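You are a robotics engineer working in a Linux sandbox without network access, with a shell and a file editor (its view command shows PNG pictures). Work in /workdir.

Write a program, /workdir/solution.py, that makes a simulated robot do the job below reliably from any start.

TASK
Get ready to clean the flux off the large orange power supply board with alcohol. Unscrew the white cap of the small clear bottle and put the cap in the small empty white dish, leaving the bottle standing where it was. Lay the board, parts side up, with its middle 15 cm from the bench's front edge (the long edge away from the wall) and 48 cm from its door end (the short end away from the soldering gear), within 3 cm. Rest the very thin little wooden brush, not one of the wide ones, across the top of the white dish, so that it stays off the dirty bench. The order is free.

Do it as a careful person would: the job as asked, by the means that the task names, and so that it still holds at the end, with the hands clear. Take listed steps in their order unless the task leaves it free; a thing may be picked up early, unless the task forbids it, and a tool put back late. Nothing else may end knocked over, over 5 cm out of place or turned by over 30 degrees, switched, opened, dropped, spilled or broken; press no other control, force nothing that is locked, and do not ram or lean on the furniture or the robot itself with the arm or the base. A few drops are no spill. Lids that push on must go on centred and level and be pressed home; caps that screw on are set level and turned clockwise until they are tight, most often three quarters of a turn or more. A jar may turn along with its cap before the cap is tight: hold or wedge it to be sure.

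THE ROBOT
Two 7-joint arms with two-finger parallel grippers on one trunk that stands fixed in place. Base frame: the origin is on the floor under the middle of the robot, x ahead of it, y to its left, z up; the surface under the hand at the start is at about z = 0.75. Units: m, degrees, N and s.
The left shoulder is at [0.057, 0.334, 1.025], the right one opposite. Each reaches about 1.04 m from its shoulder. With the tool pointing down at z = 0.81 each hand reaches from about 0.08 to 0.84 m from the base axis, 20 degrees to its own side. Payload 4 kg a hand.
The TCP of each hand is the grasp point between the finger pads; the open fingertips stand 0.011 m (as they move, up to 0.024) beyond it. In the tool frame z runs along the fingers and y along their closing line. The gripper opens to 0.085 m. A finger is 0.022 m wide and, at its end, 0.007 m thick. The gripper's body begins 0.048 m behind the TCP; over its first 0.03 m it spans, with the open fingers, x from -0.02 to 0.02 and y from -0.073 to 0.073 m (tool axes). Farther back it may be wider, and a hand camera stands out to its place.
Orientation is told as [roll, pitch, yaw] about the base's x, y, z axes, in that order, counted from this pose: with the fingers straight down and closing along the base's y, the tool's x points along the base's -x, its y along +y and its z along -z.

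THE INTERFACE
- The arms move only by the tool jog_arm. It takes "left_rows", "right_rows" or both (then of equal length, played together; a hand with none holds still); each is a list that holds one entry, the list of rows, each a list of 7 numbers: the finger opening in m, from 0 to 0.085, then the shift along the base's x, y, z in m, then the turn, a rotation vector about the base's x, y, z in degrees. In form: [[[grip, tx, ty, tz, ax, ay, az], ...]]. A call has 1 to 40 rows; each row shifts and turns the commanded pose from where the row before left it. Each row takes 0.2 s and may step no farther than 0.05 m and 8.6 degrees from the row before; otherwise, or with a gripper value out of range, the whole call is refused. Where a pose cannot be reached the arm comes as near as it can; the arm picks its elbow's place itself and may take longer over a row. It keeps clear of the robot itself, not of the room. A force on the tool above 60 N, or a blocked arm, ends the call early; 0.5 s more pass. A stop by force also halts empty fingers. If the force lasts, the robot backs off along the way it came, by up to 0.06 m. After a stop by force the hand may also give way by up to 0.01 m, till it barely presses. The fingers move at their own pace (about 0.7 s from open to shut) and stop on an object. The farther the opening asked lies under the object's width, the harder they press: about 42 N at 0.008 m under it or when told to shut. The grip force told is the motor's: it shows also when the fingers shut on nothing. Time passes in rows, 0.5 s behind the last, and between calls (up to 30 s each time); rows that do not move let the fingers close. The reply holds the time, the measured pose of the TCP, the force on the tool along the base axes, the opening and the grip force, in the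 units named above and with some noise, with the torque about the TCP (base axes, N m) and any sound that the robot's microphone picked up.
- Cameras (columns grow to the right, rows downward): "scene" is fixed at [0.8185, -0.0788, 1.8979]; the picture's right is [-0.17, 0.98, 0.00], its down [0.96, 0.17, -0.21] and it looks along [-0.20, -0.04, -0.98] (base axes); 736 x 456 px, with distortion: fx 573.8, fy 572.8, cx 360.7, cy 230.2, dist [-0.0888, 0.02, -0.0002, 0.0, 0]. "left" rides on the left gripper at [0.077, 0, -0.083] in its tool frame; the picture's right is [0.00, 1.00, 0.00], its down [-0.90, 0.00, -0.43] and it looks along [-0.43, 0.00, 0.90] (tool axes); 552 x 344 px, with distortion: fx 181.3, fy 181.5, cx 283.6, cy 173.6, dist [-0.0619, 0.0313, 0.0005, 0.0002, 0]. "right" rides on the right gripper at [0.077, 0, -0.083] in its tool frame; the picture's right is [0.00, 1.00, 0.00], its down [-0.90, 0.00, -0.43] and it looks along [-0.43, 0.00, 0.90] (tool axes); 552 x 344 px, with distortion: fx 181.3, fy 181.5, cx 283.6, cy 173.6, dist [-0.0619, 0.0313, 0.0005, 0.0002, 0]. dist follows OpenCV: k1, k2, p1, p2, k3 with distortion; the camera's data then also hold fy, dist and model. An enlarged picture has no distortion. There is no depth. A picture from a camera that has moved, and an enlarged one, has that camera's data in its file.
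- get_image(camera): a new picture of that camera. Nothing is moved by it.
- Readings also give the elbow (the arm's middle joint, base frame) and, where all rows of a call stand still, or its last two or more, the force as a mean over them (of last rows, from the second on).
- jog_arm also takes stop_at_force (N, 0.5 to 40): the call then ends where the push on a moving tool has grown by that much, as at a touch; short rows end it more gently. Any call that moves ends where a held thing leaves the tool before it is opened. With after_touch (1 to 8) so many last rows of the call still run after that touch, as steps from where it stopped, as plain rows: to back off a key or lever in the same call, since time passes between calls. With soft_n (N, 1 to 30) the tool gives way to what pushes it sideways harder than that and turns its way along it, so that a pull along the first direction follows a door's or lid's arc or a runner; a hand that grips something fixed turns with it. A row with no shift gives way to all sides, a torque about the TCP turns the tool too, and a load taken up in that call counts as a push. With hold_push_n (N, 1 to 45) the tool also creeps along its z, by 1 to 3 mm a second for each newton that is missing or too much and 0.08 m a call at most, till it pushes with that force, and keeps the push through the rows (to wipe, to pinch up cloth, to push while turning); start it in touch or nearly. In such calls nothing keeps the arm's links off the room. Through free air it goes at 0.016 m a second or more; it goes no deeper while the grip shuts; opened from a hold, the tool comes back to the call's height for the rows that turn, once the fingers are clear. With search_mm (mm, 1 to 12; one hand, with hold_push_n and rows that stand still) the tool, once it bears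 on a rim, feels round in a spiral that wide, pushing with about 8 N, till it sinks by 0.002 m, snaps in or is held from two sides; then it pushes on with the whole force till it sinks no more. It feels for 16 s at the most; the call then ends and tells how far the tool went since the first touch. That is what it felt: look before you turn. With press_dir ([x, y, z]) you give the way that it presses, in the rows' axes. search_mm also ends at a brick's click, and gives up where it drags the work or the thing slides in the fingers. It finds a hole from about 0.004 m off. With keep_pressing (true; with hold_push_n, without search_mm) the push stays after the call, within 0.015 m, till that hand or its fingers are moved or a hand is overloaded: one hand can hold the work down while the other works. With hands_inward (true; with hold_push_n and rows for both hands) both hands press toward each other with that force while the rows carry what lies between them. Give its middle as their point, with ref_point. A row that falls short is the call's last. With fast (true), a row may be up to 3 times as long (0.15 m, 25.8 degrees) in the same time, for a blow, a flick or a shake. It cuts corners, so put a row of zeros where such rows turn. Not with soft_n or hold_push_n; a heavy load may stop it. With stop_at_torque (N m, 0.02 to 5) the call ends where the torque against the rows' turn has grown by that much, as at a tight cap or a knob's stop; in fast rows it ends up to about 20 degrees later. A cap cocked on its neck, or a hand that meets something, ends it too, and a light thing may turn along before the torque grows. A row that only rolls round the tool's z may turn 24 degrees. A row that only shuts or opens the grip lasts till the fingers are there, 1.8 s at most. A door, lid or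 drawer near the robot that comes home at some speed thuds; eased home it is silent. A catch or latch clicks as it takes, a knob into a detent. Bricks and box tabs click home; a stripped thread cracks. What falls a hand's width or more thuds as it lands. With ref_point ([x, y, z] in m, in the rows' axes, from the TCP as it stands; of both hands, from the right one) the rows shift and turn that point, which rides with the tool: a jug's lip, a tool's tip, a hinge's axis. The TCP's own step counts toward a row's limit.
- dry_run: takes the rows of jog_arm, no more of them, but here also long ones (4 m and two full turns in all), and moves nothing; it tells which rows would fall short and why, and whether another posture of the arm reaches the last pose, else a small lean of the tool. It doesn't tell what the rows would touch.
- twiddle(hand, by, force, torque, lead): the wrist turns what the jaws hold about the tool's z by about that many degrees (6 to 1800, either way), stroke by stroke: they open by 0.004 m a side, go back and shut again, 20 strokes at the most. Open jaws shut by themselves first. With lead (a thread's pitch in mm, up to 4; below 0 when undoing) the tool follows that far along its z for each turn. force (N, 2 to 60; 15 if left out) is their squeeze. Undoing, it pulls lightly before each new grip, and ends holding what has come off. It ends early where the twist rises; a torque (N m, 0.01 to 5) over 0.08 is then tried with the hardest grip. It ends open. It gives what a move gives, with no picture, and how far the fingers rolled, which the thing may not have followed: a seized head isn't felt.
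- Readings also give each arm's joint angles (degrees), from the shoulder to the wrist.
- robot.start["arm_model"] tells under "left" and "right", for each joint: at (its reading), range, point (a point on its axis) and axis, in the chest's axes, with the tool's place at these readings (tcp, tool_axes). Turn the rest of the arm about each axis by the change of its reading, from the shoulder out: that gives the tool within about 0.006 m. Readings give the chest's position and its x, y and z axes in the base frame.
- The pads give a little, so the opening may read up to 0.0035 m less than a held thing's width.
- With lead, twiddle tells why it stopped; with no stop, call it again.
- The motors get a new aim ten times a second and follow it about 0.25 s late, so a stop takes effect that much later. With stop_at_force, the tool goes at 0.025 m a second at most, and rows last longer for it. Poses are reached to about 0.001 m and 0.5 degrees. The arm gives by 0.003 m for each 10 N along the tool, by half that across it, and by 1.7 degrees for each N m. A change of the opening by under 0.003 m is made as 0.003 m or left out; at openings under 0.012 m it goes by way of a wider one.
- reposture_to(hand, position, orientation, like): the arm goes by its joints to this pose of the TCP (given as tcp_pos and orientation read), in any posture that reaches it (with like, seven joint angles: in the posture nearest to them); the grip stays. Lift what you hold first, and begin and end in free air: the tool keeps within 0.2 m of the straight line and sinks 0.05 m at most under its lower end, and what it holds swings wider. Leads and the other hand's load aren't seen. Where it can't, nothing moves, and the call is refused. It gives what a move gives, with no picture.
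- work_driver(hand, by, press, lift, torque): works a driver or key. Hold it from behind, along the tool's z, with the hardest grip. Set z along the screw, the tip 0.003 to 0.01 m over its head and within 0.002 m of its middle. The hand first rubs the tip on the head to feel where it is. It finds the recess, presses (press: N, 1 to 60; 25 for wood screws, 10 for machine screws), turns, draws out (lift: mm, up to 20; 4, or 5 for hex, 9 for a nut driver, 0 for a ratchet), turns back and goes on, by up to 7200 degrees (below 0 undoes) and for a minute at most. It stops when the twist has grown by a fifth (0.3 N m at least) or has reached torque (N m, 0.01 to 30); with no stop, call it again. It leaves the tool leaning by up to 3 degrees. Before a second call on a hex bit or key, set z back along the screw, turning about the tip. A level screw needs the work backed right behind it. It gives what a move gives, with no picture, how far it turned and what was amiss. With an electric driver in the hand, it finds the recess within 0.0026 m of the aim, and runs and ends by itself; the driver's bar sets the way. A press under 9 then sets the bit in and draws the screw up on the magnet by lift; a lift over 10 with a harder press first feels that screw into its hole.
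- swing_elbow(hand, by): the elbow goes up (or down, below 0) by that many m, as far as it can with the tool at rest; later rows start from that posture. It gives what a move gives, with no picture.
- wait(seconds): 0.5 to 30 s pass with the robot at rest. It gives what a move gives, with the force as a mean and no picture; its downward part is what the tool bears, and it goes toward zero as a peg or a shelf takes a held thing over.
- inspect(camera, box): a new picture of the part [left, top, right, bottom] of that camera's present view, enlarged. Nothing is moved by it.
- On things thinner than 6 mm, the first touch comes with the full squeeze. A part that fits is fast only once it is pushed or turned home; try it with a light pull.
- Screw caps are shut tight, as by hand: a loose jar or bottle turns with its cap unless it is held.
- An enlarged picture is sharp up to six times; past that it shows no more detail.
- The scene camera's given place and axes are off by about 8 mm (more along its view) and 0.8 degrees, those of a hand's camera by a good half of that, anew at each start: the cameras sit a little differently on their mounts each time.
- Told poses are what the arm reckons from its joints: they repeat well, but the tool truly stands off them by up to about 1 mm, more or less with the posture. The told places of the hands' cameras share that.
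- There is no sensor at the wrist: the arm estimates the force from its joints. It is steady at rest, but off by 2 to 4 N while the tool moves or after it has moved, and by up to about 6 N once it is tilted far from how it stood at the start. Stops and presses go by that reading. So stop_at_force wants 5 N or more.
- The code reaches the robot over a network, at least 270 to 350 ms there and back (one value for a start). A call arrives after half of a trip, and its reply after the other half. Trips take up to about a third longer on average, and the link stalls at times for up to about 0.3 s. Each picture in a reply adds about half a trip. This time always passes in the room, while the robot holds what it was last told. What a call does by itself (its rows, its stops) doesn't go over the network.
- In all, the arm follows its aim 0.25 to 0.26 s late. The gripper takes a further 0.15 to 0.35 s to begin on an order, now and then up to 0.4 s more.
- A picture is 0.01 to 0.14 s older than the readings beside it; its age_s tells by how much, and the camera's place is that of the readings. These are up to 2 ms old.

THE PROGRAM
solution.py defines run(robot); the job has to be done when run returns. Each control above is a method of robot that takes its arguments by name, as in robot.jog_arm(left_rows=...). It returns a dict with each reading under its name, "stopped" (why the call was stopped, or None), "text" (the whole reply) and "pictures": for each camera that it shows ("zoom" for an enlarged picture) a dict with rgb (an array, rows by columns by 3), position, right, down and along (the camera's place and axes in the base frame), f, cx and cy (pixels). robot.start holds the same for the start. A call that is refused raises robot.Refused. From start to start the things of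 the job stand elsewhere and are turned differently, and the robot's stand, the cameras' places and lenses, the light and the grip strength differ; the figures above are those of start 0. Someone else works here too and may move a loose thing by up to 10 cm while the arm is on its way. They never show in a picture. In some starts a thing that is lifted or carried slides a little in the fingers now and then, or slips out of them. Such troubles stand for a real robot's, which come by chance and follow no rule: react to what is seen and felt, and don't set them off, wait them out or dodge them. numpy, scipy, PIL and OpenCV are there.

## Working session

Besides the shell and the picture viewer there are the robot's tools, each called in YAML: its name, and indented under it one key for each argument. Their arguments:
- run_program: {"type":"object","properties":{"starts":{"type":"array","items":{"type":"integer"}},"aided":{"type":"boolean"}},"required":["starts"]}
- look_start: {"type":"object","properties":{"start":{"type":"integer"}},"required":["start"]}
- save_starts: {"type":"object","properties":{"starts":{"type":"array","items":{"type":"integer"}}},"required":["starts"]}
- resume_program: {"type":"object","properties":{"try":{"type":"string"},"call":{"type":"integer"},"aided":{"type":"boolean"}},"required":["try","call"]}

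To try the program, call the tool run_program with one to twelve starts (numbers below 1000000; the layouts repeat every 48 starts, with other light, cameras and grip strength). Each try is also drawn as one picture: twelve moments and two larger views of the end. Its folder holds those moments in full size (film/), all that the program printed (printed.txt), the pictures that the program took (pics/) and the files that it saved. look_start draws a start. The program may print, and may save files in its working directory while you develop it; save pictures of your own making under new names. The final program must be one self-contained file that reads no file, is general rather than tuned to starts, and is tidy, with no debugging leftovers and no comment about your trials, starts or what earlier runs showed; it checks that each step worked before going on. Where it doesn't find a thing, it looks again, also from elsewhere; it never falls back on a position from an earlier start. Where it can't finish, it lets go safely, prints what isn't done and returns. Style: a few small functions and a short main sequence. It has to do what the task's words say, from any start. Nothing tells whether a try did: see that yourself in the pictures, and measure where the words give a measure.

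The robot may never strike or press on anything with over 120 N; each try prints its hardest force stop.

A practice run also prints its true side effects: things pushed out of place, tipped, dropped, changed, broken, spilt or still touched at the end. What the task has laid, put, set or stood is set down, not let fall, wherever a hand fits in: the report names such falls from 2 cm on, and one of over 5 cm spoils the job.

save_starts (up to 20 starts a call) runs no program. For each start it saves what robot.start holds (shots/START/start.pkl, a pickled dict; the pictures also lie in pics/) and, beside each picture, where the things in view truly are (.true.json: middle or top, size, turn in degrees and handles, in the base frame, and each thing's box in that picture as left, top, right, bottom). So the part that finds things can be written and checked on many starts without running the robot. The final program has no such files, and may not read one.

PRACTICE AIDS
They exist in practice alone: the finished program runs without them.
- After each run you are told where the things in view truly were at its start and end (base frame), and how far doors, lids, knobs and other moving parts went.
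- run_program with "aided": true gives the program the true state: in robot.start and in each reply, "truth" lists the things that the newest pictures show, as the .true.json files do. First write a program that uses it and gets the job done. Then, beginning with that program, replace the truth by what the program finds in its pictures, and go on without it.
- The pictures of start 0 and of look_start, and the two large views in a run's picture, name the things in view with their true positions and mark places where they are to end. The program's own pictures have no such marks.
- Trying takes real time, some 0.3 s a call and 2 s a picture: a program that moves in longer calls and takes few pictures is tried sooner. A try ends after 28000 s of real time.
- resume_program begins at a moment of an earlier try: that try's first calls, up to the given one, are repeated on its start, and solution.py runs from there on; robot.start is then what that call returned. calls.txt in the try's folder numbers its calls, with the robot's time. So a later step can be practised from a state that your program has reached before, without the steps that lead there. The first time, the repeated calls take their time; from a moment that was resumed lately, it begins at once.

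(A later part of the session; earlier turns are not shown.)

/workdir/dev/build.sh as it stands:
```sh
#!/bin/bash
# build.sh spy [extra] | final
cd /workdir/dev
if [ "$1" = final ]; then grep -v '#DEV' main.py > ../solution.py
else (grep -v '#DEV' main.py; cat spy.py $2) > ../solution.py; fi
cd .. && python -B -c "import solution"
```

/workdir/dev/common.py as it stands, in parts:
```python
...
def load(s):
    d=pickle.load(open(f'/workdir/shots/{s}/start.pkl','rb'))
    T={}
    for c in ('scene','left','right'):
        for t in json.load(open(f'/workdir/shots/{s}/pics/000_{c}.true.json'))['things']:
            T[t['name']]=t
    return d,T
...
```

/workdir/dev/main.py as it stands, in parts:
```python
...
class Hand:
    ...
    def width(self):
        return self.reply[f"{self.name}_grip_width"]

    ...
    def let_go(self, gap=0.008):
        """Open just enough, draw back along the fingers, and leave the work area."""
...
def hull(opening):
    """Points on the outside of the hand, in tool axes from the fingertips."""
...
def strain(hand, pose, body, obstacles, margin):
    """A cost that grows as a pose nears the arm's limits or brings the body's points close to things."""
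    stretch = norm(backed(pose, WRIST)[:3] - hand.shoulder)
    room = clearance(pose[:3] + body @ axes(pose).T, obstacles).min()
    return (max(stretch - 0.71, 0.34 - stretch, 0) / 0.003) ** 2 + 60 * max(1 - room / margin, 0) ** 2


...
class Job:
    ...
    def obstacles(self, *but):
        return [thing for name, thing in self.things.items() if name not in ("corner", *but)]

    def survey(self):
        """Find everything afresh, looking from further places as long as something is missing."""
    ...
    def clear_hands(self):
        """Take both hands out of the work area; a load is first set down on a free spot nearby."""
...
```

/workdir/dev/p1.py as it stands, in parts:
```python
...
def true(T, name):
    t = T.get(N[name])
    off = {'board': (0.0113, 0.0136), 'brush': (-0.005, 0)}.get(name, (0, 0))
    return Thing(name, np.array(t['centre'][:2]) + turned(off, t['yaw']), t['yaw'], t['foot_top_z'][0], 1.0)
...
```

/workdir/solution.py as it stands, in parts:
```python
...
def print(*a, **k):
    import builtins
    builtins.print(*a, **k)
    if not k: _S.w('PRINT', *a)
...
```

```bash
cd /workdir/dev && sed -n 360,720p main.py
```

```text
        self.opening = min(opening, WIDE)
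        self.reply = self.robot.jog_arm(**{f"{self.name}_rows": [[[self.opening, 0, 0, 0, 0, 0, 0]] * 2]})

    def grasp(self, pose, widths, slack=0.005):
        self.feel(pose, slack)
        self.jaws(0)
        if not widths[0] < self.width() < widths[1]:
            raise Setback(f"the {self.name} hand did not get a proper hold")

    def let_go(self, gap=0.008):
        """Open just enough, draw back along the fingers, and leave the work area."""
        if self.opening == 0:
            self.jaws(self.width() + gap)
        self.load = np.empty((0, 3))
        if self.pose[2] < FREE_AIR:
            self.jog(self.within_reach(backed(self.pose, 0.04)), 0.01)
            self.jog(self.within_reach(backed(self.pose, 0.08)))
            self.jog(self.within_reach(raised(self.pose, FREE_AIR)))
        if self.opening < WIDE:
            self.opening = WIDE
            self.jog(self.within_reach((self.pose + self.aside) / 2))
        self.park()

    def view(self, xy, z, half):
        """An enlarged picture of a level square."""
        tcp, frame = self.tool()
        corners = self.lens.pixels((np.r_[xy, z] + list(product((-half, half), (-half, half), [0])) - tcp) @ frame)
        box = np.r_[corners.min(0).clip(0, self.lens.size - 40), corners.max(0).clip(40, self.lens.size)]
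        return View(self.robot.inspect(camera=self.name, box=box.astype(int).tolist())["pictures"]["zoom"], self.mount)

    def calibrate(self):
        """Look at the bench from several sides to learn how the camera sits on its mount."""
        y, pictures = 0.19 * self.side - 0.03, []
        for x, up, heading, lean in ((0.63, 0, 90, 0), (0.63, 0, 0, 0), (0.63, 0, -90, 0),
                                     (0.7, 0, -20, 30), (0.54, 0.15, 0, 12)):
            self.travel(np.array([x, y, FREE_AIR + up, heading * self.side, lean]))
            pictures.append(self.robot.get_image(camera=self.name)["pictures"][self.name])
        self.mount = mount_error(pictures, np.array([0.68, y]))

    def overview(self, shift):
        """Views of the near and the far part of this hand's side of the work area."""
        if self.mount is None:
            self.calibrate()
        views = []
        for x, lean in ((0.58, 12), (0.85, 30)):
            centre = np.array([x, 0.07 + 0.17 * self.side]) + shift
            self.travel(self.within_reach(backed(pinch(centre, BENCH, 0, lean), 0.3)))
            views.append(self.view(centre, BENCH, 0.2))
        self.park()
        return views


# ---------------------------------------------------------------- planning

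def hull(opening):
    """Points on the outside of the hand, in tool axes from the fingertips."""
    points = []
    for back in np.arange(0, 0.2, 0.01):
        thick = np.interp(back, [0.03, 0.045], [0.011, 0.02])
        broad = min(opening / 2 + np.interp(back, [0, 0.025, 0.051, 0.088], [0.007, 0.014, 0.032, 0.06]), 0.072)
        fingers = [(x * thick, y * broad) for x, y in product((-1, 0, 1), np.linspace(-1, 1, 7)) if back < 0.105]
        body = [0.048 * unit(angle) for angle in range(0, 360, 30) if back > 0.095]
        points += [(*point, -back) for point in fingers + body]
    return np.array(points)


def clearance(points, obstacles):
    """Each point's distance from the nearest of the boxes around the things that have been found."""
    least = np.ones(len(points))
    for thing in filter(None, obstacles):
        length, width, height = SHAPES[thing.kind].size
        outside = np.c_[abs(turned(points[:, :2] - thing.xy, -thing.yaw)) - [length / 2, width / 2],
                        points[:, 2] - thing.foot - height]
        least = np.minimum(least, norm(outside.clip(0), axis=1) + outside.max(1).clip(None, 0))
    return least


def strain(hand, pose, body, obstacles, margin):
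    """A cost that grows as a pose nears the arm's limits or brings the body's points close to things."""
    stretch = norm(backed(pose, WRIST)[:3] - hand.shoulder)
    room = clearance(pose[:3] + body @ axes(pose).T, obstacles).min()
    return (max(stretch - 0.71, 0.34 - stretch, 0) / 0.003) ** 2 + 60 * max(1 - room / margin, 0) ** 2


def fan(yaw, period, play):
    """Headings along a thing's axes and up to play degrees off them, each with its cost."""
    return {yaw + turn + off: (off / 8) ** 2 for turn in range(0, 360, period) for off in range(-play, play + 1, 6)}


def easiest(hand, xy, z, headings, leans, opening, obstacles):
    """The cost and pose of the best way to pinch at a place; a way that was tried before costs more."""
    body, options = np.vstack([hull(opening), hand.load]), []
    for (heading, cost), lean in product(headings.items(), leans):
        pose = pinch(xy, z, heading, lean)
        cost += lean / 10 + (wrapped(heading - hand.bearing(xy)) / 70) ** 4
        cost += 15 * sum(np.allclose(pose, old, rtol=0, atol=[0.01, 0.01, 0.01, 9, 9]) for old in hand.tried)
        options.append((cost + max(strain(hand, backed(pose, d), body, obstacles, 0.012) for d in (0, 0.04)), pose))
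    return min(options, key=lambda option: option[0])


# ---------------------------------------------------------------- the job

class Job:
    def __init__(self, robot):
        self.robot = robot
        self.hands = Hand(robot, "left"), Hand(robot, "right")
        self.things = dict.fromkeys(("corner", "board", "dish", "brush", "bottle", "cap"))
        self.capped_views = []

    def where(self, name):
        if not self.things[name]:
            raise Setback(f"the {name} was not found")
        return self.things[name]

    def obstacles(self, *but):
        return [thing for name, thing in self.things.items() if name not in ("corner", *but)]

    def survey(self):
        """Find everything afresh, looking from further places as long as something is missing."""
        views = []
        for shift in ((0, 0), (0.04, 0.09), (-0.04, -0.1)):
            views += [view for hand in self.hands for view in hand.overview(shift)]
            self.take_stock(views)
            if all(self.things.values()):
                return

    def take_stock(self, views):
        things = self.things
        things["corner"] = things["corner"] or search(views, "corner", BENCH)
        things["board"] = board = search(views, "board", BENCH)
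        things["dish"] = dish = search(views, "dish", BENCH, [board])
        things["brush"] = brush = search(views, "brush", BENCH, [board])
        if dish and (not brush or (abs(turned(dish.xy - brush.xy, -brush.yaw)) < [0.065, 0.027]).all()):
            things["brush"] = confirm(views, "brush", RIM, dish.xy, 0.06, [board]) or brush
        opened = search(views, "bottle", BENCH, [board]) if self.capped_views else None
        things["bottle"] = opened or things["bottle"]
        if self.cap_in_dish():
            return
        things["cap"] = cap = None if opened else search(views, "cap", NECK, [board])
        if cap:
            things["bottle"], self.capped_views = cap._replace(kind="bottle", foot=BENCH), views
        elif opened and dish:
            things["cap"] = loose_cap(views, self.capped_views, dish, [board, opened])

    def cap_in_dish(self):
        cap, dish = self.things["cap"], self.things["dish"]
        return cap and dish and norm(cap.xy - dish.xy) < 0.028

    def brush_on_dish(self):
        brush, dish = self.things["brush"], self.things["dish"]
        if not (brush and dish and norm(brush.xy - dish.xy) < 0.012):
            return False
        ends = np.insert(brush.xy + turned([(-0.044, 0), (0.044, 0)], brush.yaw), 2, RIM, axis=1)
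        return clearance(ends, [dish]).min() > 0.001

    def board_offset(self):
        board, corner = self.where("board"), self.where("corner")
        return corner.xy + turned(BOARD_PLACE, corner.yaw) - board.xy - turned(BOARD_MIDDLE, board.yaw)

    def board_in_place(self):
        return self.things["board"] and self.things["corner"] and norm(self.board_offset()) < 0.012

    def look(self, hand, name, reach):
        """Find a thing again from close by; None if it is not within reach of where it was."""
        known = self.things[name]
        view = hand.view(known.xy, known.foot, reach + SHAPES[known.kind].size[0] / 2)
        seen = confirm([view], known.kind, known.foot, known.xy, reach)
        self.things[name] = seen or known
        return seen

    def line_up(self, hand, name, pose, opening):
        """Come to just short of a pose at a thing; give back that pose as corrected by close looks."""
        planned = self.things[name]

        def corrected():
            seen = self.look(hand, name, 0.02)
            if not seen or norm(seen.xy - planned.xy) > 0.015 or abs(wrapped(seen.yaw - planned.yaw, 180)) > 10:
                raise Setback(f"the {name} is not where the survey showed it")
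            return pose + [*(seen.xy - planned.xy), 0, wrapped(seen.yaw - planned.yaw, 180), 0]

        hand.tried.append(pose)
        hand.travel(hand.within_reach(raised(backed(pose, 0.1), FREE_AIR)))
        if hand.reply["stopped"]:
            raise Setback(hand.reply["stopped"])
        hand.opening = opening
        hand.move(hand.within_reach(backed(corrected(), 0.04)))
        return corrected()

    def take(self, hand, name):
        """Note that a thing now rides in the hand."""
        thing, self.things[name] = self.things[name], None
        grid = np.array(list(product(np.linspace(-0.5, 0.5, 7), repeat=2)))
        footprint = thing.xy + turned(grid * SHAPES[thing.kind].size[:2], thing.yaw)
        hand.load = (np.insert(footprint, 2, thing.foot, axis=1) - hand.pose[:3]) @ axes(hand.pose)

    def pick_up(self, name, pick, place, opening, widths, slack=0.005):
        """Grasp a thing with the hand and lean that suit both places, each given as (xy, z, headings)."""
        options = []
        for hand, lean in product(self.hands, LEANS):
            here, pose = easiest(hand, *pick, [lean], opening, self.obstacles(name))
            there, _ = easiest(hand, *place, [lean], opening, self.obstacles(name, "dish", "cap"))
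            options.append((here + there, hand, pose))
        _, hand, pose = min(options, key=lambda option: option[0])
        hand.grasp(self.line_up(hand, name, pose, opening), widths, slack)
        self.take(hand, name)
        return hand

    def over_bench(self, xy):
        """The nearest point that is safely inside the bench's front edge and door end."""
        corner = self.things["corner"]
        return np.array([max(xy[0], corner.xy[0] + 0.05), min(xy[1], corner.xy[1] - 0.05)]) if corner else xy

    def carry(self, hand, goal):
        """Take the load to a pose, low over the bench and around or else over what stands in the way."""
        body, routes = np.vstack([hull(hand.width()), hand.load]), []
        for up, share, turn, aside in product((0, 0.025), np.linspace(0, 1, 5), (0, 0.5, 1), np.arange(-3, 4) * 0.04):
            start, end = raised(hand.pose, goal[2] + up), raised(goal, goal[2] + up)
            way = end - start
            via = start + way * [share, share, 0, turn, share]
            via[:2] = self.over_bench(via[:2] + aside * turned(way[:2], 90) / (norm(way[:2]) + 1e-6))
            stops, cost = [start, via, end, goal], 1000 * up
            for a, b in zip(stops, stops[1:]):
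                path = np.linspace(b, a, int(norm((b - a) * [100, 100, 100, 0.1, 0.1])), endpoint=False)
                cost += sum(1 + 0.3 * strain(hand, pose, body, self.obstacles(), 0.018) for pose in path)
            routes.append((cost, stops))
        for pose in min(routes, key=lambda route: route[0])[1]:
            if not np.allclose(pose, hand.pose):
                hand.move(pose, 0.02)
            hand.check_load()

    def lower_to_dish(self, hand, z, leans, play):
        """Bring the load over the dish, following the dish if it has moved, and lower it to height z."""
        for short in (0.04, 0.12, -0.03, 0.04, 0.06):
            dish = self.where("dish")
            _, pose = easiest(hand, dish.xy, z, fan(dish.yaw, 90, play), leans, 0.02, self.obstacles("dish", "cap"))
            lookout = pinch(self.over_bench(dish.xy - short * unit(pose[3])), LOW, *pose[3:])
            self.carry(hand, hand.within_reach(lookout))
            seen = self.look(hand, "dish", 0.12)
            if seen and norm(seen.xy - dish.xy) < 0.015:
                hand.move(pinch(seen.xy, LOW, *pose[3:]), 0.02)
                hand.feel(pinch(seen.xy, z, *pose[3:]), 0.016)
                return hand.check_load()
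        raise Setback("the dish was not found again")

    def unscrew(self):
        """The right hand holds the bottle while the left one turns the cap off."""
        turner, holder = self.hands
        headings = {heading: ((heading - 60) / 20) ** 2 for heading in range(0, 95, 5)}
        _, hold = easiest(holder, self.where("cap").xy, BENCH + 0.012, headings, [71], 0.05,
                          self.obstacles("cap", "bottle"))
        holder.grasp(self.line_up(holder, "cap", hold, 0.05), (0.025, 0.032))
        hold, cap = holder.pose, self.things["cap"]
        self.things["bottle"] = cap._replace(kind="bottle", foot=BENCH)
        grip = turner.within_reach(pinch(cap.xy, NECK + 0.002, hold[3] - 55, 0))
        holder.move(hold + [*(grip[:2] - cap.xy), 0, 0, 0], 0.004)     # slides a far bottle into reach
        self.things["cap"] = cap._replace(xy=grip[:2])
        turner.feel(self.line_up(turner, "cap", grip, 0.03))
        turner.reply = self.robot.twiddle(hand=turner.name, by=-900, force=25, torque=1.0, lead=-2)
        turner.pose = turner.measured()
        if "come off" not in turner.reply["text"]:
            raise Setback("the cap did not come off")
        turner.opening = 0
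        self.things["cap"] = Thing("cap", turner.pose[:2], 0, turner.pose[2] - 0.002, 1)
        self.take(turner, "cap")
        turner.move(raised(turner.pose, NECK + 0.02), 0.005)
        holder.move(hold, 0.004)
        holder.let_go(0.02)
        return turner

    def stow_cap(self):
        cap, dish = self.where("cap"), self.where("dish")
        tilt, sides = (90, fan(cap.yaw + 90, 180, 0)) if cap.kind == "toppled cap" else (0, fan(0, 15, 0))
        if cap.kind == "cap":
            hand = self.unscrew()
        else:
            hand = self.pick_up("cap", (cap.xy, BENCH + 0.001, sides), (dish.xy, DISH_FLOOR, fan(0, 15, 0)),
                                0.03, (0.007, 0.022))
        leans = [lean for lean in LEANS if abs(abs(lean - hand.pose[4]) - tilt) < CAP_TILT] or LEANS
        self.lower_to_dish(hand, DISH_FLOOR + 0.002, leans, 42)
        hand.let_go(0.006)

    def rest_brush(self):
        brush, dish = self.where("brush"), self.where("dish")
        hand = self.pick_up("brush", (brush.xy, max(BENCH, brush.foot - 0.014), fan(brush.yaw, 180, 18)),
                            (dish.xy, RIM, fan(dish.yaw, 90, 24)), 0.018, (0.002, 0.008), 0.005 + brush.foot - BENCH)
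        self.lower_to_dish(hand, RIM, [hand.pose[4]], 24)
        hand.let_go()

    def lay_board(self):
        board, z = self.where("board"), BENCH + 0.011
        goal, across = board.xy + self.board_offset(), {wrapped(board.yaw + 90, 180): 0}
        hand = self.pick_up("board", (board.xy, z, across), (goal, z, across), 0.04, (0.027, 0.034))
        # Tools may lie on the board's far edge: it is drawn out from under them before it is lifted.
        drawn = [hand.pose + [-way, 0, 0.002, 0, 0] for way in (0.03, 0.02, 0.01, 0)]
        hand.move(drawn[-1])
        hand.move(min(drawn, key=lambda pose: strain(hand, pose, hand.load, self.obstacles(), 0.004)), 0.003)
        self.carry(hand, pinch(goal, z + 0.02, *hand.pose[3:]))
        hand.feel(pinch(goal, z - 0.001, *hand.pose[3:]), 0.022)
        hand.let_go(0.01)

    def clear_hands(self):
        """Take both hands out of the work area; a load is first set down on a free spot nearby."""
        for hand in sorted(self.hands, key=lambda hand: len(hand.load)):
            if len(hand.load) and hand.holds():
                body = np.vstack([hull(hand.width() + 0.01), hand.load])
                sink = (hand.pose[:3] + body @ axes(hand.pose).T)[:, 2].min() - BENCH
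                spots = [hand.pose + [x, y, -sink, 0, 0] for x, y in product(np.linspace(-0.12, 0.12, 9), repeat=2)]
                spot = min(spots, key=lambda p: 100 * norm(p - hand.pose) + strain(hand, p, body, self.obstacles(), 0.02))
                hand.jog(raised(spot, hand.pose[2]), 0.02)
                hand.jog(spot, 0.003, stop_at_force=8)
            hand.let_go()


def run(robot):
    job = Job(robot)
    steps = {"putting the bottle's cap in the dish": (job.stow_cap, job.cap_in_dish),
             "resting the brush across the dish": (job.rest_brush, job.brush_on_dish),
             "laying the board in its place": (job.lay_board, job.board_in_place)}
    tries = dict.fromkeys(steps, 0)
    while True:
        job.clear_hands()
        job.survey()
        undone = [name for name, (_, done) in steps.items() if not done()]
        name = next((name for name in undone if tries[name] < TRIES), None)
        if not name:
            break
        tries[name] += 1
        try:
            steps[name][0]()
        except (Setback, robot.Refused) as trouble:
            print(f"While {name}: {trouble}")
    print("Not done: " + "; ".join(undone) if undone else "All done.")
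```

```bash
cd /workdir/dev && cp main.py main_015.py && python - <<'EOF'
s = open('main.py').read()
def sub(a, b):
    global s
    assert s.count(a) == 1, a
    s = s.replace(a, b)
sub("""                spot = min(spots, key=lambda p: 100 * norm(p - hand.pose) + strain(hand, p, body, self.obstacles(), 0.02))
""", """                costs = [100 * norm(spot - hand.pose) + strain(hand, spot, body, things, 0.02) for spot in spots]
                spot = spots[np.argmin(costs)]
""")
sub("""                body = np.vstack([hull(hand.width() + 0.01), hand.load])
""", """                body, things = np.vstack([hull(hand.width() + 0.01), hand.load]), self.obstacles()
""")
sub("""            hand.let_go()


def run(robot):""", """            hand.let_go()

    def attempt(self, name, action):
        try:
            action()
        except (Setback, self.robot.Refused) as trouble:
            print(f"While {name}: {trouble}")


def run(robot):""")
sub("""        job.clear_hands()
        job.survey()
""", """        job.attempt("clearing the hands", job.clear_hands)
        job.attempt("surveying the bench", job.survey)
""")
sub("""        try:
            steps[name][0]()
        except (Setback, robot.Refused) as trouble:
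            print(f"While {name}: {trouble}")
    print("Not""", """        job.attempt(name, steps[name][0])
    print("Not""")
open('main.py', 'w').write(s)
EOF
./build.sh final && awk 'length > 120 {print FILENAME": "FNR}' ../solution.py; grep -n -i -E 'DEV|truth|open\(|spy|debug' ../solution.py; wc -l ../solution.py; tail -42 ../solution.py; python -m pyflakes ../solution.py 2>&1 | head
```

```text
202:def in_the_open(view, points, avoid):
222:    places = places[in_the_open(view, corner + cell * places, avoid)]
691 ../solution.py
        hand.move(drawn[-1])
        hand.move(min(drawn, key=lambda pose: strain(hand, pose, hand.load, self.obstacles(), 0.004)), 0.003)
        self.carry(hand, pinch(goal, z + 0.02, *hand.pose[3:]))
        hand.feel(pinch(goal, z - 0.001, *hand.pose[3:]), 0.022)
        hand.let_go(0.01)

    def clear_hands(self):
        """Take both hands out of the work area; a load is first set down on a free spot nearby."""
        for hand in sorted(self.hands, key=lambda hand: len(hand.load)):
            if len(hand.load) and hand.holds():
                body, things = np.vstack([hull(hand.width() + 0.01), hand.load]), self.obstacles()
                sink = (hand.pose[:3] + body @ axes(hand.pose).T)[:, 2].min() - BENCH
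                spots = [hand.pose + [x, y, -sink, 0, 0] for x, y in product(np.linspace(-0.12, 0.12, 9), repeat=2)]
                costs = [100 * norm(spot - hand.pose) + strain(hand, spot, body, things, 0.02) for spot in spots]
                spot = spots[np.argmin(costs)]
                hand.jog(raised(spot, hand.pose[2]), 0.02)
                hand.jog(spot, 0.003, stop_at_force=8)
            hand.let_go()

    def attempt(self, name, action):
        try:
            action()
        except (Setback, self.robot.Refused) as trouble:
            print(f"While {name}: {trouble}")


def run(robot):
    job = Job(robot)
    steps = {"putting the bottle's cap in the dish": (job.stow_cap, job.cap_in_dish),
             "resting the brush across the dish": (job.rest_brush, job.brush_on_dish),
             "laying the board in its place": (job.lay_board, job.board_in_place)}
    tries = dict.fromkeys(steps, 0)
    while True:
        job.attempt("clearing the hands", job.clear_hands)
        job.attempt("surveying the bench", job.survey)
        undone = [name for name, (_, done) in steps.items() if not done()]
        name = next((name for name in undone if tries[name] < TRIES), None)
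        if not name:
            break
        tries[name] += 1
        job.attempt(name, steps[name][0])
    print("Not done: " + "; ".join(undone) if undone else "All done.")
python3.13: No module named pyflakes
```

run_program:
  starts: [38,39,40,41,42]

```text
start 38: the program ran to its end; ended at 369 s after 130 calls; force stops 0; side effects: none; picture: runs/016_start38/film.png
truly, at the start (base frame, m): small clear bottle middle [0.65, 0.05, 0.78], turned -90.0 degrees; cleaning dish middle [0.73, 0.158, 0.76], turned -113.0 degrees; power supply board middle [0.857, -0.007, 0.761], turned 90.0 degrees; workbench front top [0.62, -0.17, 0.75], turned -90.0 degrees; fine flux brush middle [0.74, -0.027, 0.753], turned -84.0 degrees; lid middle [0.65, 0.05, 0.808], turned -90.0 degrees
truly, at the end (base frame, m): small clear bottle middle [0.65, 0.05, 0.78], turned -90.0 degrees; cleaning dish middle [0.73, 0.158, 0.76], turned -113.0 degrees; power supply board middle [0.649, -0.126, 0.761], turned 90.0 degrees; workbench front top [0.62, -0.17, 0.75], turned -90.0 degrees; fine flux brush middle [0.735, 0.155, 0.773], turned -23.0 degrees; soldering iron middle [0.867, -0.655, 0.789], turned 0.0 degrees; solder reel middle [0.836, -0.728, 0.761], turned 0.0 degrees; iron stand middle [0.879, -0.655, 0.779], turned -90.0 degrees; iron cord middle [0.84, -0.822, 0.755]; brass wool tip cleaner middle [0.94, -0.728, 0.763], turned -90.0 degrees
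truly, parts that move: tweezers leg turns from 0 (shut) to 4 (open) degrees: -0 at the start, -0 to -0 on the way, -0 at the end; narrow ribbon cable turns from -12 (shut) to 80 (open) degrees: 2 at the start, 2 to 2 on the way, 2 at the end; wide ribbon cable turns from -12 (shut) to 80 (open) degrees: -0 at the start, -0 to -0 on the way, -0 at the end; volume shaft turns from 0 (shut) to 270 (open) degrees: 0 at the start, 0 to 0 on the way, 0 at the end
All done.

start 39: the program ran to its end; ended at 380 s after 131 calls; force stops 0; side effects: none; picture: runs/016_start39/film.png
truly, at the start (base frame, m): small clear bottle middle [0.65, 0.0, 0.78], turned -90.0 degrees; cleaning dish middle [0.795, 0.104, 0.76], turned 134.0 degrees; power supply board middle [0.929, -0.055, 0.761], turned 90.0 degrees; workbench front top [0.62, -0.22, 0.75], turned -90.0 degrees; fine flux brush middle [0.522, -0.202, 0.753], turned -138.0 degrees; lid middle [0.65, 0.0, 0.808], turned -90.0 degrees
truly, at the end (base frame, m): small clear bottle middle [0.651, 0.0, 0.78], turned -90.0 degrees; cleaning dish middle [0.794, 0.103, 0.76], turned 134.0 degrees; power supply board middle [0.651, -0.177, 0.761], turned 89.0 degrees; workbench front top [0.62, -0.22, 0.75], turned -90.0 degrees; fine flux brush middle [0.792, 0.105, 0.773], turned 133.0 degrees; soldering iron middle [0.867, -0.705, 0.789], turned 0.0 degrees; solder reel middle [0.836, -0.778, 0.761], turned 0.0 degrees; iron stand middle [0.879, -0.705, 0.779], turned -90.0 degrees; player top cover middle [0.937, -0.47, 0.765], turned -95.0 degrees; large cross screwdriver middle [0.874, -0.424, 0.795], turned -178.0 degrees
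truly, parts that move: narrow ribbon cable turns from -12 (shut) to 80 (open) degrees: 2 at the start, 2 to 2 on the way, 2 at the end; volume shaft turns from 0 (shut) to 270 (open) degrees: 0 at the start, 0 to 0 on the way, 0 at the end; wide ribbon cable turns from -12 (shut) to 80 (open) degrees: -0 at the start, -0 to -0 on the way, -0 at the end; tweezers leg turns from 0 (shut) to 4 (open) degrees: -0 at the start, -0 to -0 on the way, -0 at the end
All done.

start 40: the program ran to its end; ended at 367 s after 130 calls; force stops 0; side effects: none; picture: runs/016_start40/film.png
truly, at the start (base frame, m): small clear bottle middle [0.65, 0.05, 0.78], turned -90.0 degrees; cleaning dish middle [0.637, 0.256, 0.76], turned 19.0 degrees; power supply board middle [0.864, 0.061, 0.761], turned 90.0 degrees; workbench front top [0.62, -0.17, 0.75], turned -90.0 degrees; fine flux brush middle [0.691, 0.156, 0.753], turned -44.0 degrees; lid middle [0.65, 0.05, 0.808], turned -90.0 degrees
truly, at the end (base frame, m): small clear bottle middle [0.65, 0.05, 0.78], turned -90.0 degrees; cleaning dish middle [0.637, 0.257, 0.76], turned 19.0 degrees; power supply board middle [0.651, -0.127, 0.761], turned 90.0 degrees; workbench front top [0.62, -0.17, 0.75], turned -90.0 degrees; fine flux brush middle [0.644, 0.259, 0.773], turned 19.0 degrees; soldering iron middle [0.867, -0.655, 0.789], turned 0.0 degrees; solder reel middle [0.836, -0.728, 0.761], turned 0.0 degrees; iron stand middle [0.879, -0.655, 0.779], turned -90.0 degrees; iron cord middle [0.84, -0.822, 0.755]; brass wool tip cleaner middle [0.94, -0.728, 0.763], turned -90.0 degrees
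truly, parts that move: narrow ribbon cable turns from -12 (shut) to 80 (open) degrees: 2 at the start, 2 to 2 on the way, 2 at the end; wide ribbon cable turns from -12 (shut) to 80 (open) degrees: -0 at the start, -0 to -0 on the way, -0 at the end; volume shaft turns from 0 (shut) to 270 (open) degrees: 0 at the start, 0 to 0 on the way, 0 at the end; tweezers leg turns from 0 (shut) to 4 (open) degrees: -0 at the start, -0 to -0 on the way, -0 at the end
All done.

start 41: the program ran to its end; ended at 369 s after 130 calls; force stops 0; side effects: none; picture: runs/016_start41/film.png
truly, at the start (base frame, m): small clear bottle middle [0.65, 0.05, 0.78], turned -90.0 degrees; cleaning dish middle [0.819, 0.092, 0.76], turned 153.0 degrees; power supply board middle [0.865, -0.037, 0.762], turned 90.0 degrees; workbench front top [0.62, -0.17, 0.75], turned -90.0 degrees; fine flux brush middle [0.64, 0.163, 0.753], turned 13.0 degrees; lid middle [0.65, 0.05, 0.808], turned -90.0 degrees
truly, at the end (base frame, m): small clear bottle middle [0.649, 0.051, 0.78], turned -90.0 degrees; cleaning dish middle [0.819, 0.092, 0.76], turned 153.0 degrees; power supply board middle [0.651, -0.127, 0.761], turned 90.0 degrees; workbench front top [0.62, -0.17, 0.75], turned -90.0 degrees; fine flux brush middle [0.824, 0.088, 0.773], turned -26.0 degrees; soldering iron middle [0.868, -0.655, 0.789], turned 0.0 degrees; solder reel middle [0.836, -0.728, 0.761], turned 0.0 degrees; iron stand middle [0.879, -0.655, 0.779], turned -90.0 degrees; iron cord middle [0.84, -0.822, 0.755]; brass wool tip cleaner middle [0.94, -0.728, 0.763], turned -90.0 degrees
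truly, parts that move: narrow ribbon cable turns from -12 (shut) to 80 (open) degrees: 2 at the start, 2 to 2 on the way, 2 at the end; wide ribbon cable turns from -12 (shut) to 80 (open) degrees: -0 at the start, -0 to -0 on the way, -0 at the end; volume shaft turns from 0 (shut) to 270 (open) degrees: 0 at the start, 0 to 0 on the way, 0 at the end; tweezers leg turns from 0 (shut) to 4 (open) degrees: -0 at the start, -0 to -0 on the way, -0 at the end
All done.

start 42: the program ran to its end; ended at 445 s after 157 calls; force stops 0; side effects: none; picture: runs/016_start42/film.png
truly, at the start (base frame, m): small clear bottle middle [0.7, 0.05, 0.78], turned -90.0 degrees; cleaning dish middle [0.974, 0.153, 0.76], turned -101.0 degrees; power supply board middle [0.935, -0.007, 0.761], turned 90.0 degrees; workbench front top [0.67, -0.17, 0.75], turned -90.0 degrees; fine flux brush middle [0.596, 0.058, 0.753], turned 92.0 degrees; lid middle [0.7, 0.05, 0.808], turned -90.0 degrees
truly, at the end (base frame, m): small clear bottle middle [0.701, 0.05, 0.78], turned -90.0 degrees; cleaning dish middle [0.974, 0.153, 0.76], turned -101.0 degrees; power supply board middle [0.708, -0.126, 0.761], turned 95.0 degrees; workbench front top [0.67, -0.17, 0.75], turned -90.0 degrees; fine flux brush middle [0.969, 0.155, 0.773], turned 170.0 degrees; soldering iron middle [0.918, -0.655, 0.789], turned 0.0 degrees; solder reel middle [0.886, -0.728, 0.761], turned 0.0 degrees; iron stand middle [0.929, -0.655, 0.779], turned -90.0 degrees
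truly, parts that move: narrow ribbon cable turns from -12 (shut) to 80 (open) degrees: 2 at the start, 2 to 2 on the way, 2 at the end; wide ribbon cable turns from -12 (shut) to 80 (open) degrees: -0 at the start, -0 to -0 on the way, -0 at the end; volume shaft turns from 0 (shut) to 270 (open) degrees: 0 at the start, 0 to 0 on the way, 0 at the end; tweezers leg turns from 0 (shut) to 4 (open) degrees: -0 at the start, -0 to -0 on the way, -0 at the end; front ribbon cable turns from -12 (shut) to 80 (open) degrees: -0 at the start, -0 to -0 on the way, -0 at the end; meter dial turns from 0 (shut) to 180 (open) degrees: 90 at the start, 90 to 90 on the way, 90 at the end
While laying the board in its place: stopped in row 5 (left hand): the held thing left the tool; the commanded pose is now the measured one
All done.
```

View /workdir/runs/016_start42/film.png

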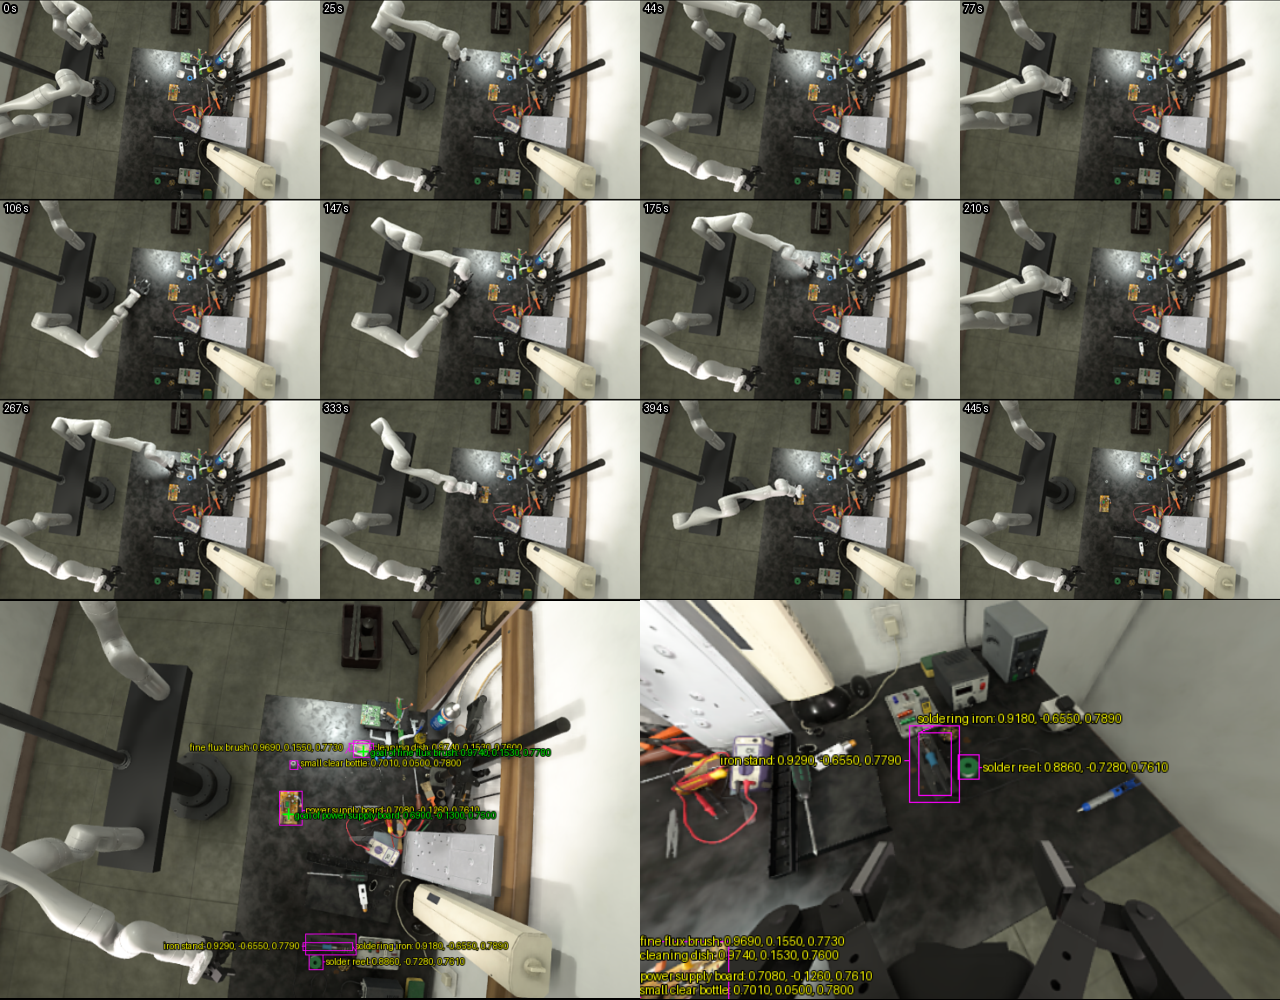

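```bash
cd /workdir/runs && ls 016_start42 016_start42/film; ls 016_start42/pics | tail -20; cat 016_start42/printed.txt; sed -n 95,160p 016_start42/calls.txt | cut -c1-200
```

```text
016_start42:
calls.txt
film
film.png
pics
printed.txt
solution.py

016_start42/film:
00_0s.png
01_25s.png
02_44s.png
03_77s.png
04_106s.png
05_147s.png
06_175s.png
07_210s.png
08_267s.png
09_333s.png
10_394s.png
11_445s.png
151_zoom.json
151_zoom.png
153_zoom.json
153_zoom.png
156_zoom.json
156_zoom.png
158_zoom.json
158_zoom.png
162_zoom.json
162_zoom.png
164_zoom.json
164_zoom.png
182_zoom.json
182_zoom.png
184_zoom.json
184_zoom.png
187_zoom.json
187_zoom.png
190_zoom.json
190_zoom.png
While laying the board in its place: stopped in row 5 (left hand): the held thing left the tool; the commanded pose is now the measured one
All done.
95 282.1 s reposture_to
96 282.5 s inspect
97 286.2 s reposture_to
98 290.8 s reposture_to
99 291.2 s inspect
100 293.3 s reposture_to
101 293.7 s inspect
102 298.9 s reposture_to
103 312.3 s reposture_to
104 312.7 s inspect
105 314.8 s jog_arm
106 315.2 s inspect
107 319.2 s jog_arm
108 320.9 s jog_arm
109 322.7 s jog_arm
110 325.7 s jog_arm
111 330.3 s jog_arm
112 332.5 s jog_arm
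113 334.3 s jog_arm
114 335.9 s jog_arm
115 337.8 s jog_arm
116 339.4 s jog_arm
117 340.5 s jog_arm
118 343.8 s jog_arm
119 349.0 s reposture_to
120 353.1 s reposture_to
121 353.4 s inspect
122 355.8 s reposture_to
123 356.1 s inspect
124 359.9 s reposture_to
125 364.6 s reposture_to
126 364.9 s inspect
127 367.1 s reposture_to
128 367.4 s inspect
129 372.4 s reposture_to
130 387.6 s reposture_to
131 387.9 s inspect
132 390.0 s jog_arm
133 390.3 s inspect
134 394.3 s jog_arm
135 396.2 s jog_arm
136 397.3 s jog_arm
137 400.3 s jog_arm
138 403.4 s jog_arm
139 405.0 s jog_arm
140 406.4 s jog_arm
141 408.9 s jog_arm
142 410.4 s jog_arm
143 412.3 s jog_arm
144 413.7 s jog_arm
145 414.8 s jog_arm
146 417.4 s jog_arm
147 421.8 s reposture_to
148 425.9 s reposture_to
149 426.2 s inspect
150 428.7 s reposture_to
151 429.0 s inspect
152 432.6 s reposture_to
153 437.2 s reposture_to
154 437.6 s inspect
155 439.7 s reposture_to
156 440.1 s inspect
157 445.1 s reposture_to
```

```bash
cd /workdir && ls shots | head -50 | tr '\n' ' '; echo; python - <<'EOF'
import json,glob
for f in sorted(glob.glob('shots/0/pics/*scene*.true.json'))[:1]:
    d=json.load(open(f))
    for t in (d if isinstance(d,list) else d.get('things',d)):
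        if any(k in json.dumps(t) for k in ('bench','goal','power supply')): print(t)
EOF
ls dev; cat dev/show.py
```

```text
0 1 10 11 12 13 14 15 16 17 18 19 2 20 21 22 23 24 25 26 27 28 29 3 30 31 32 33 34 35 36 37 4 5 6 7 8 9 
{'name': 'power supply board', 'centre': [0.831, 0.124, 0.761], 'size': [0.135, 0.094, 0.022], 'yaw': 90.0, 'tilt': 0, 'foot_top_z': [0.75, 0.772], 'box': [411, 333, 484, 386]}
{'name': 'workbench front', 'top': [0.57, -0.12, 0.75], 'size': [1.0, 0.24], 'yaw': -90.0}
base.py
build.sh
c1.py
c2.py
c3.py
chk.py
common.py
e1.py
e2.py
e3.py
e4.py
ed.py
ev.py
fault.py
lib1.py
m0.png
m1.png
main.py
main_015.py
main_bak.py
mont.py
mounts.pkl
o1.py
p1.py
p2.py
show.py
spy.py
st.py
summ.py
t1.py
t2.py
t3.py
t4.py
t5.py
t6.py
t7.py
tr.py
vis.py
x.py
import sys
from common import *
ims=[]
for a in sys.argv[1:]:
    d,ns=a.split(':');L=log2(d)
    for n in (map(int,ns.split(',')) if ns else L['byn']): ims.append(label(L['byn'][n]['pic']['rgb'],d[9:]+':'+str(n)))
if len(ims)>9: ims=[cv2.resize(i,None,fx=.7,fy=.7,interpolation=cv2.INTER_AREA) for i in ims]
mont(ims,4 if len(ims)>9 else 3 if len(ims)>4 else 2,'/workdir/dev/m0.png')
```

```bash
cd /workdir && cat runs/016_start42/pics/182_zoom.json | head -60; grep -rn "BOARD_PLACE" dev/*.py | head
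```

```text
{"position": [0.5734, 0.2411, 1.1667], "right": [0.0003, -1.0, 0.0003], "down": [-0.9716, -0.0002, 0.2364], "along": [-0.2364, -0.0005, -0.9716], "f": 331.7, "cx": 278.1, "cy": 280.6, "age_s": 0.049}dev/main.py:24:BOARD_PLACE = (0.15, -0.48)         # from the corner of the front edge and the door end
dev/main.py:517:        return corner.xy + turned(BOARD_PLACE, corner.yaw) - board.xy - turned(BOARD_MIDDLE, board.yaw)
dev/main_015.py:24:BOARD_PLACE = (0.15, -0.48)         # from the corner of the front edge and the door end
dev/main_015.py:517:        return corner.xy + turned(BOARD_PLACE, corner.yaw) - board.xy - turned(BOARD_MIDDLE, board.yaw)
dev/main_bak.py:23:BOARD_PLACE = (0.15, -0.48)         # from the corner of the front edge and the door end
dev/main_bak.py:500:        return corner.xy + turned(BOARD_PLACE, corner.yaw) - board.xy - turned(BOARD_MIDDLE, board.yaw)
dev/main_bak.py:607:        goal = corner.xy + turned(BOARD_PLACE, corner.yaw) - turned(BOARD_MIDDLE, board.yaw)
```

```bash
cd /workdir && cat > dev/endcheck.py <<'EOF'
"""Crops of dish, bottle and board from the last survey of each try. Args: run:dishx,dishy,bottlex,bottley"""
import sys, glob, json, numpy as np, cv2
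rows=[]
for a in sys.argv[1:]:
    d,v=a.split(':'); dx,dy,bx,by=map(float,v.split(','))
    fs=sorted(glob.glob(f'/workdir/runs/{d}/pics/*_zoom.json'))[-4:]
    row=[]
    for p,half in (((dx,dy,0.765),0.065),((bx,by,0.79),0.05),((bx,by-0.18,0.76),0.1)):
        best=None
        for f in fs:
            c=json.load(open(f)); im=cv2.imread(f[:-4]+'png')
            q=(np.array(p)-c['position'])@np.column_stack([c['right'],c['down'],c['along']])
            u=q[:2]/q[2]*c['f']+[c['cx'],c['cy']]; r=half/q[2]*c['f']
            m=min(u[0],u[1],im.shape[1]-u[0],im.shape[0]-u[1])-r
            s=min(m,0)*10+r
            if best is None or s>best[0]: best=(s,im,u,r)
        _,im,u,r=best
        k=130/r
        row.append(cv2.warpAffine(im,np.array([[k,0,130-k*u[0]],[0,k,130-k*u[1]]]),(260,260),flags=cv2.INTER_CUBIC))
    cv2.putText(row[0],d,(3,14),0,.5,(0,255,255),1)
    rows.append(np.vstack(row))
cv2.imwrite('/workdir/dev/m0.png',np.hstack(rows))
EOF
python dev/endcheck.py 016_start38:0.73,0.158,0.65,0.05 016_start39:0.794,0.103,0.65,0 016_start40:0.637,0.257,0.65,0.05 016_start41:0.819,0.092,0.65,0.05 016_start42:0.974,0.153,0.7,0.05
```

```text
(no output)
```

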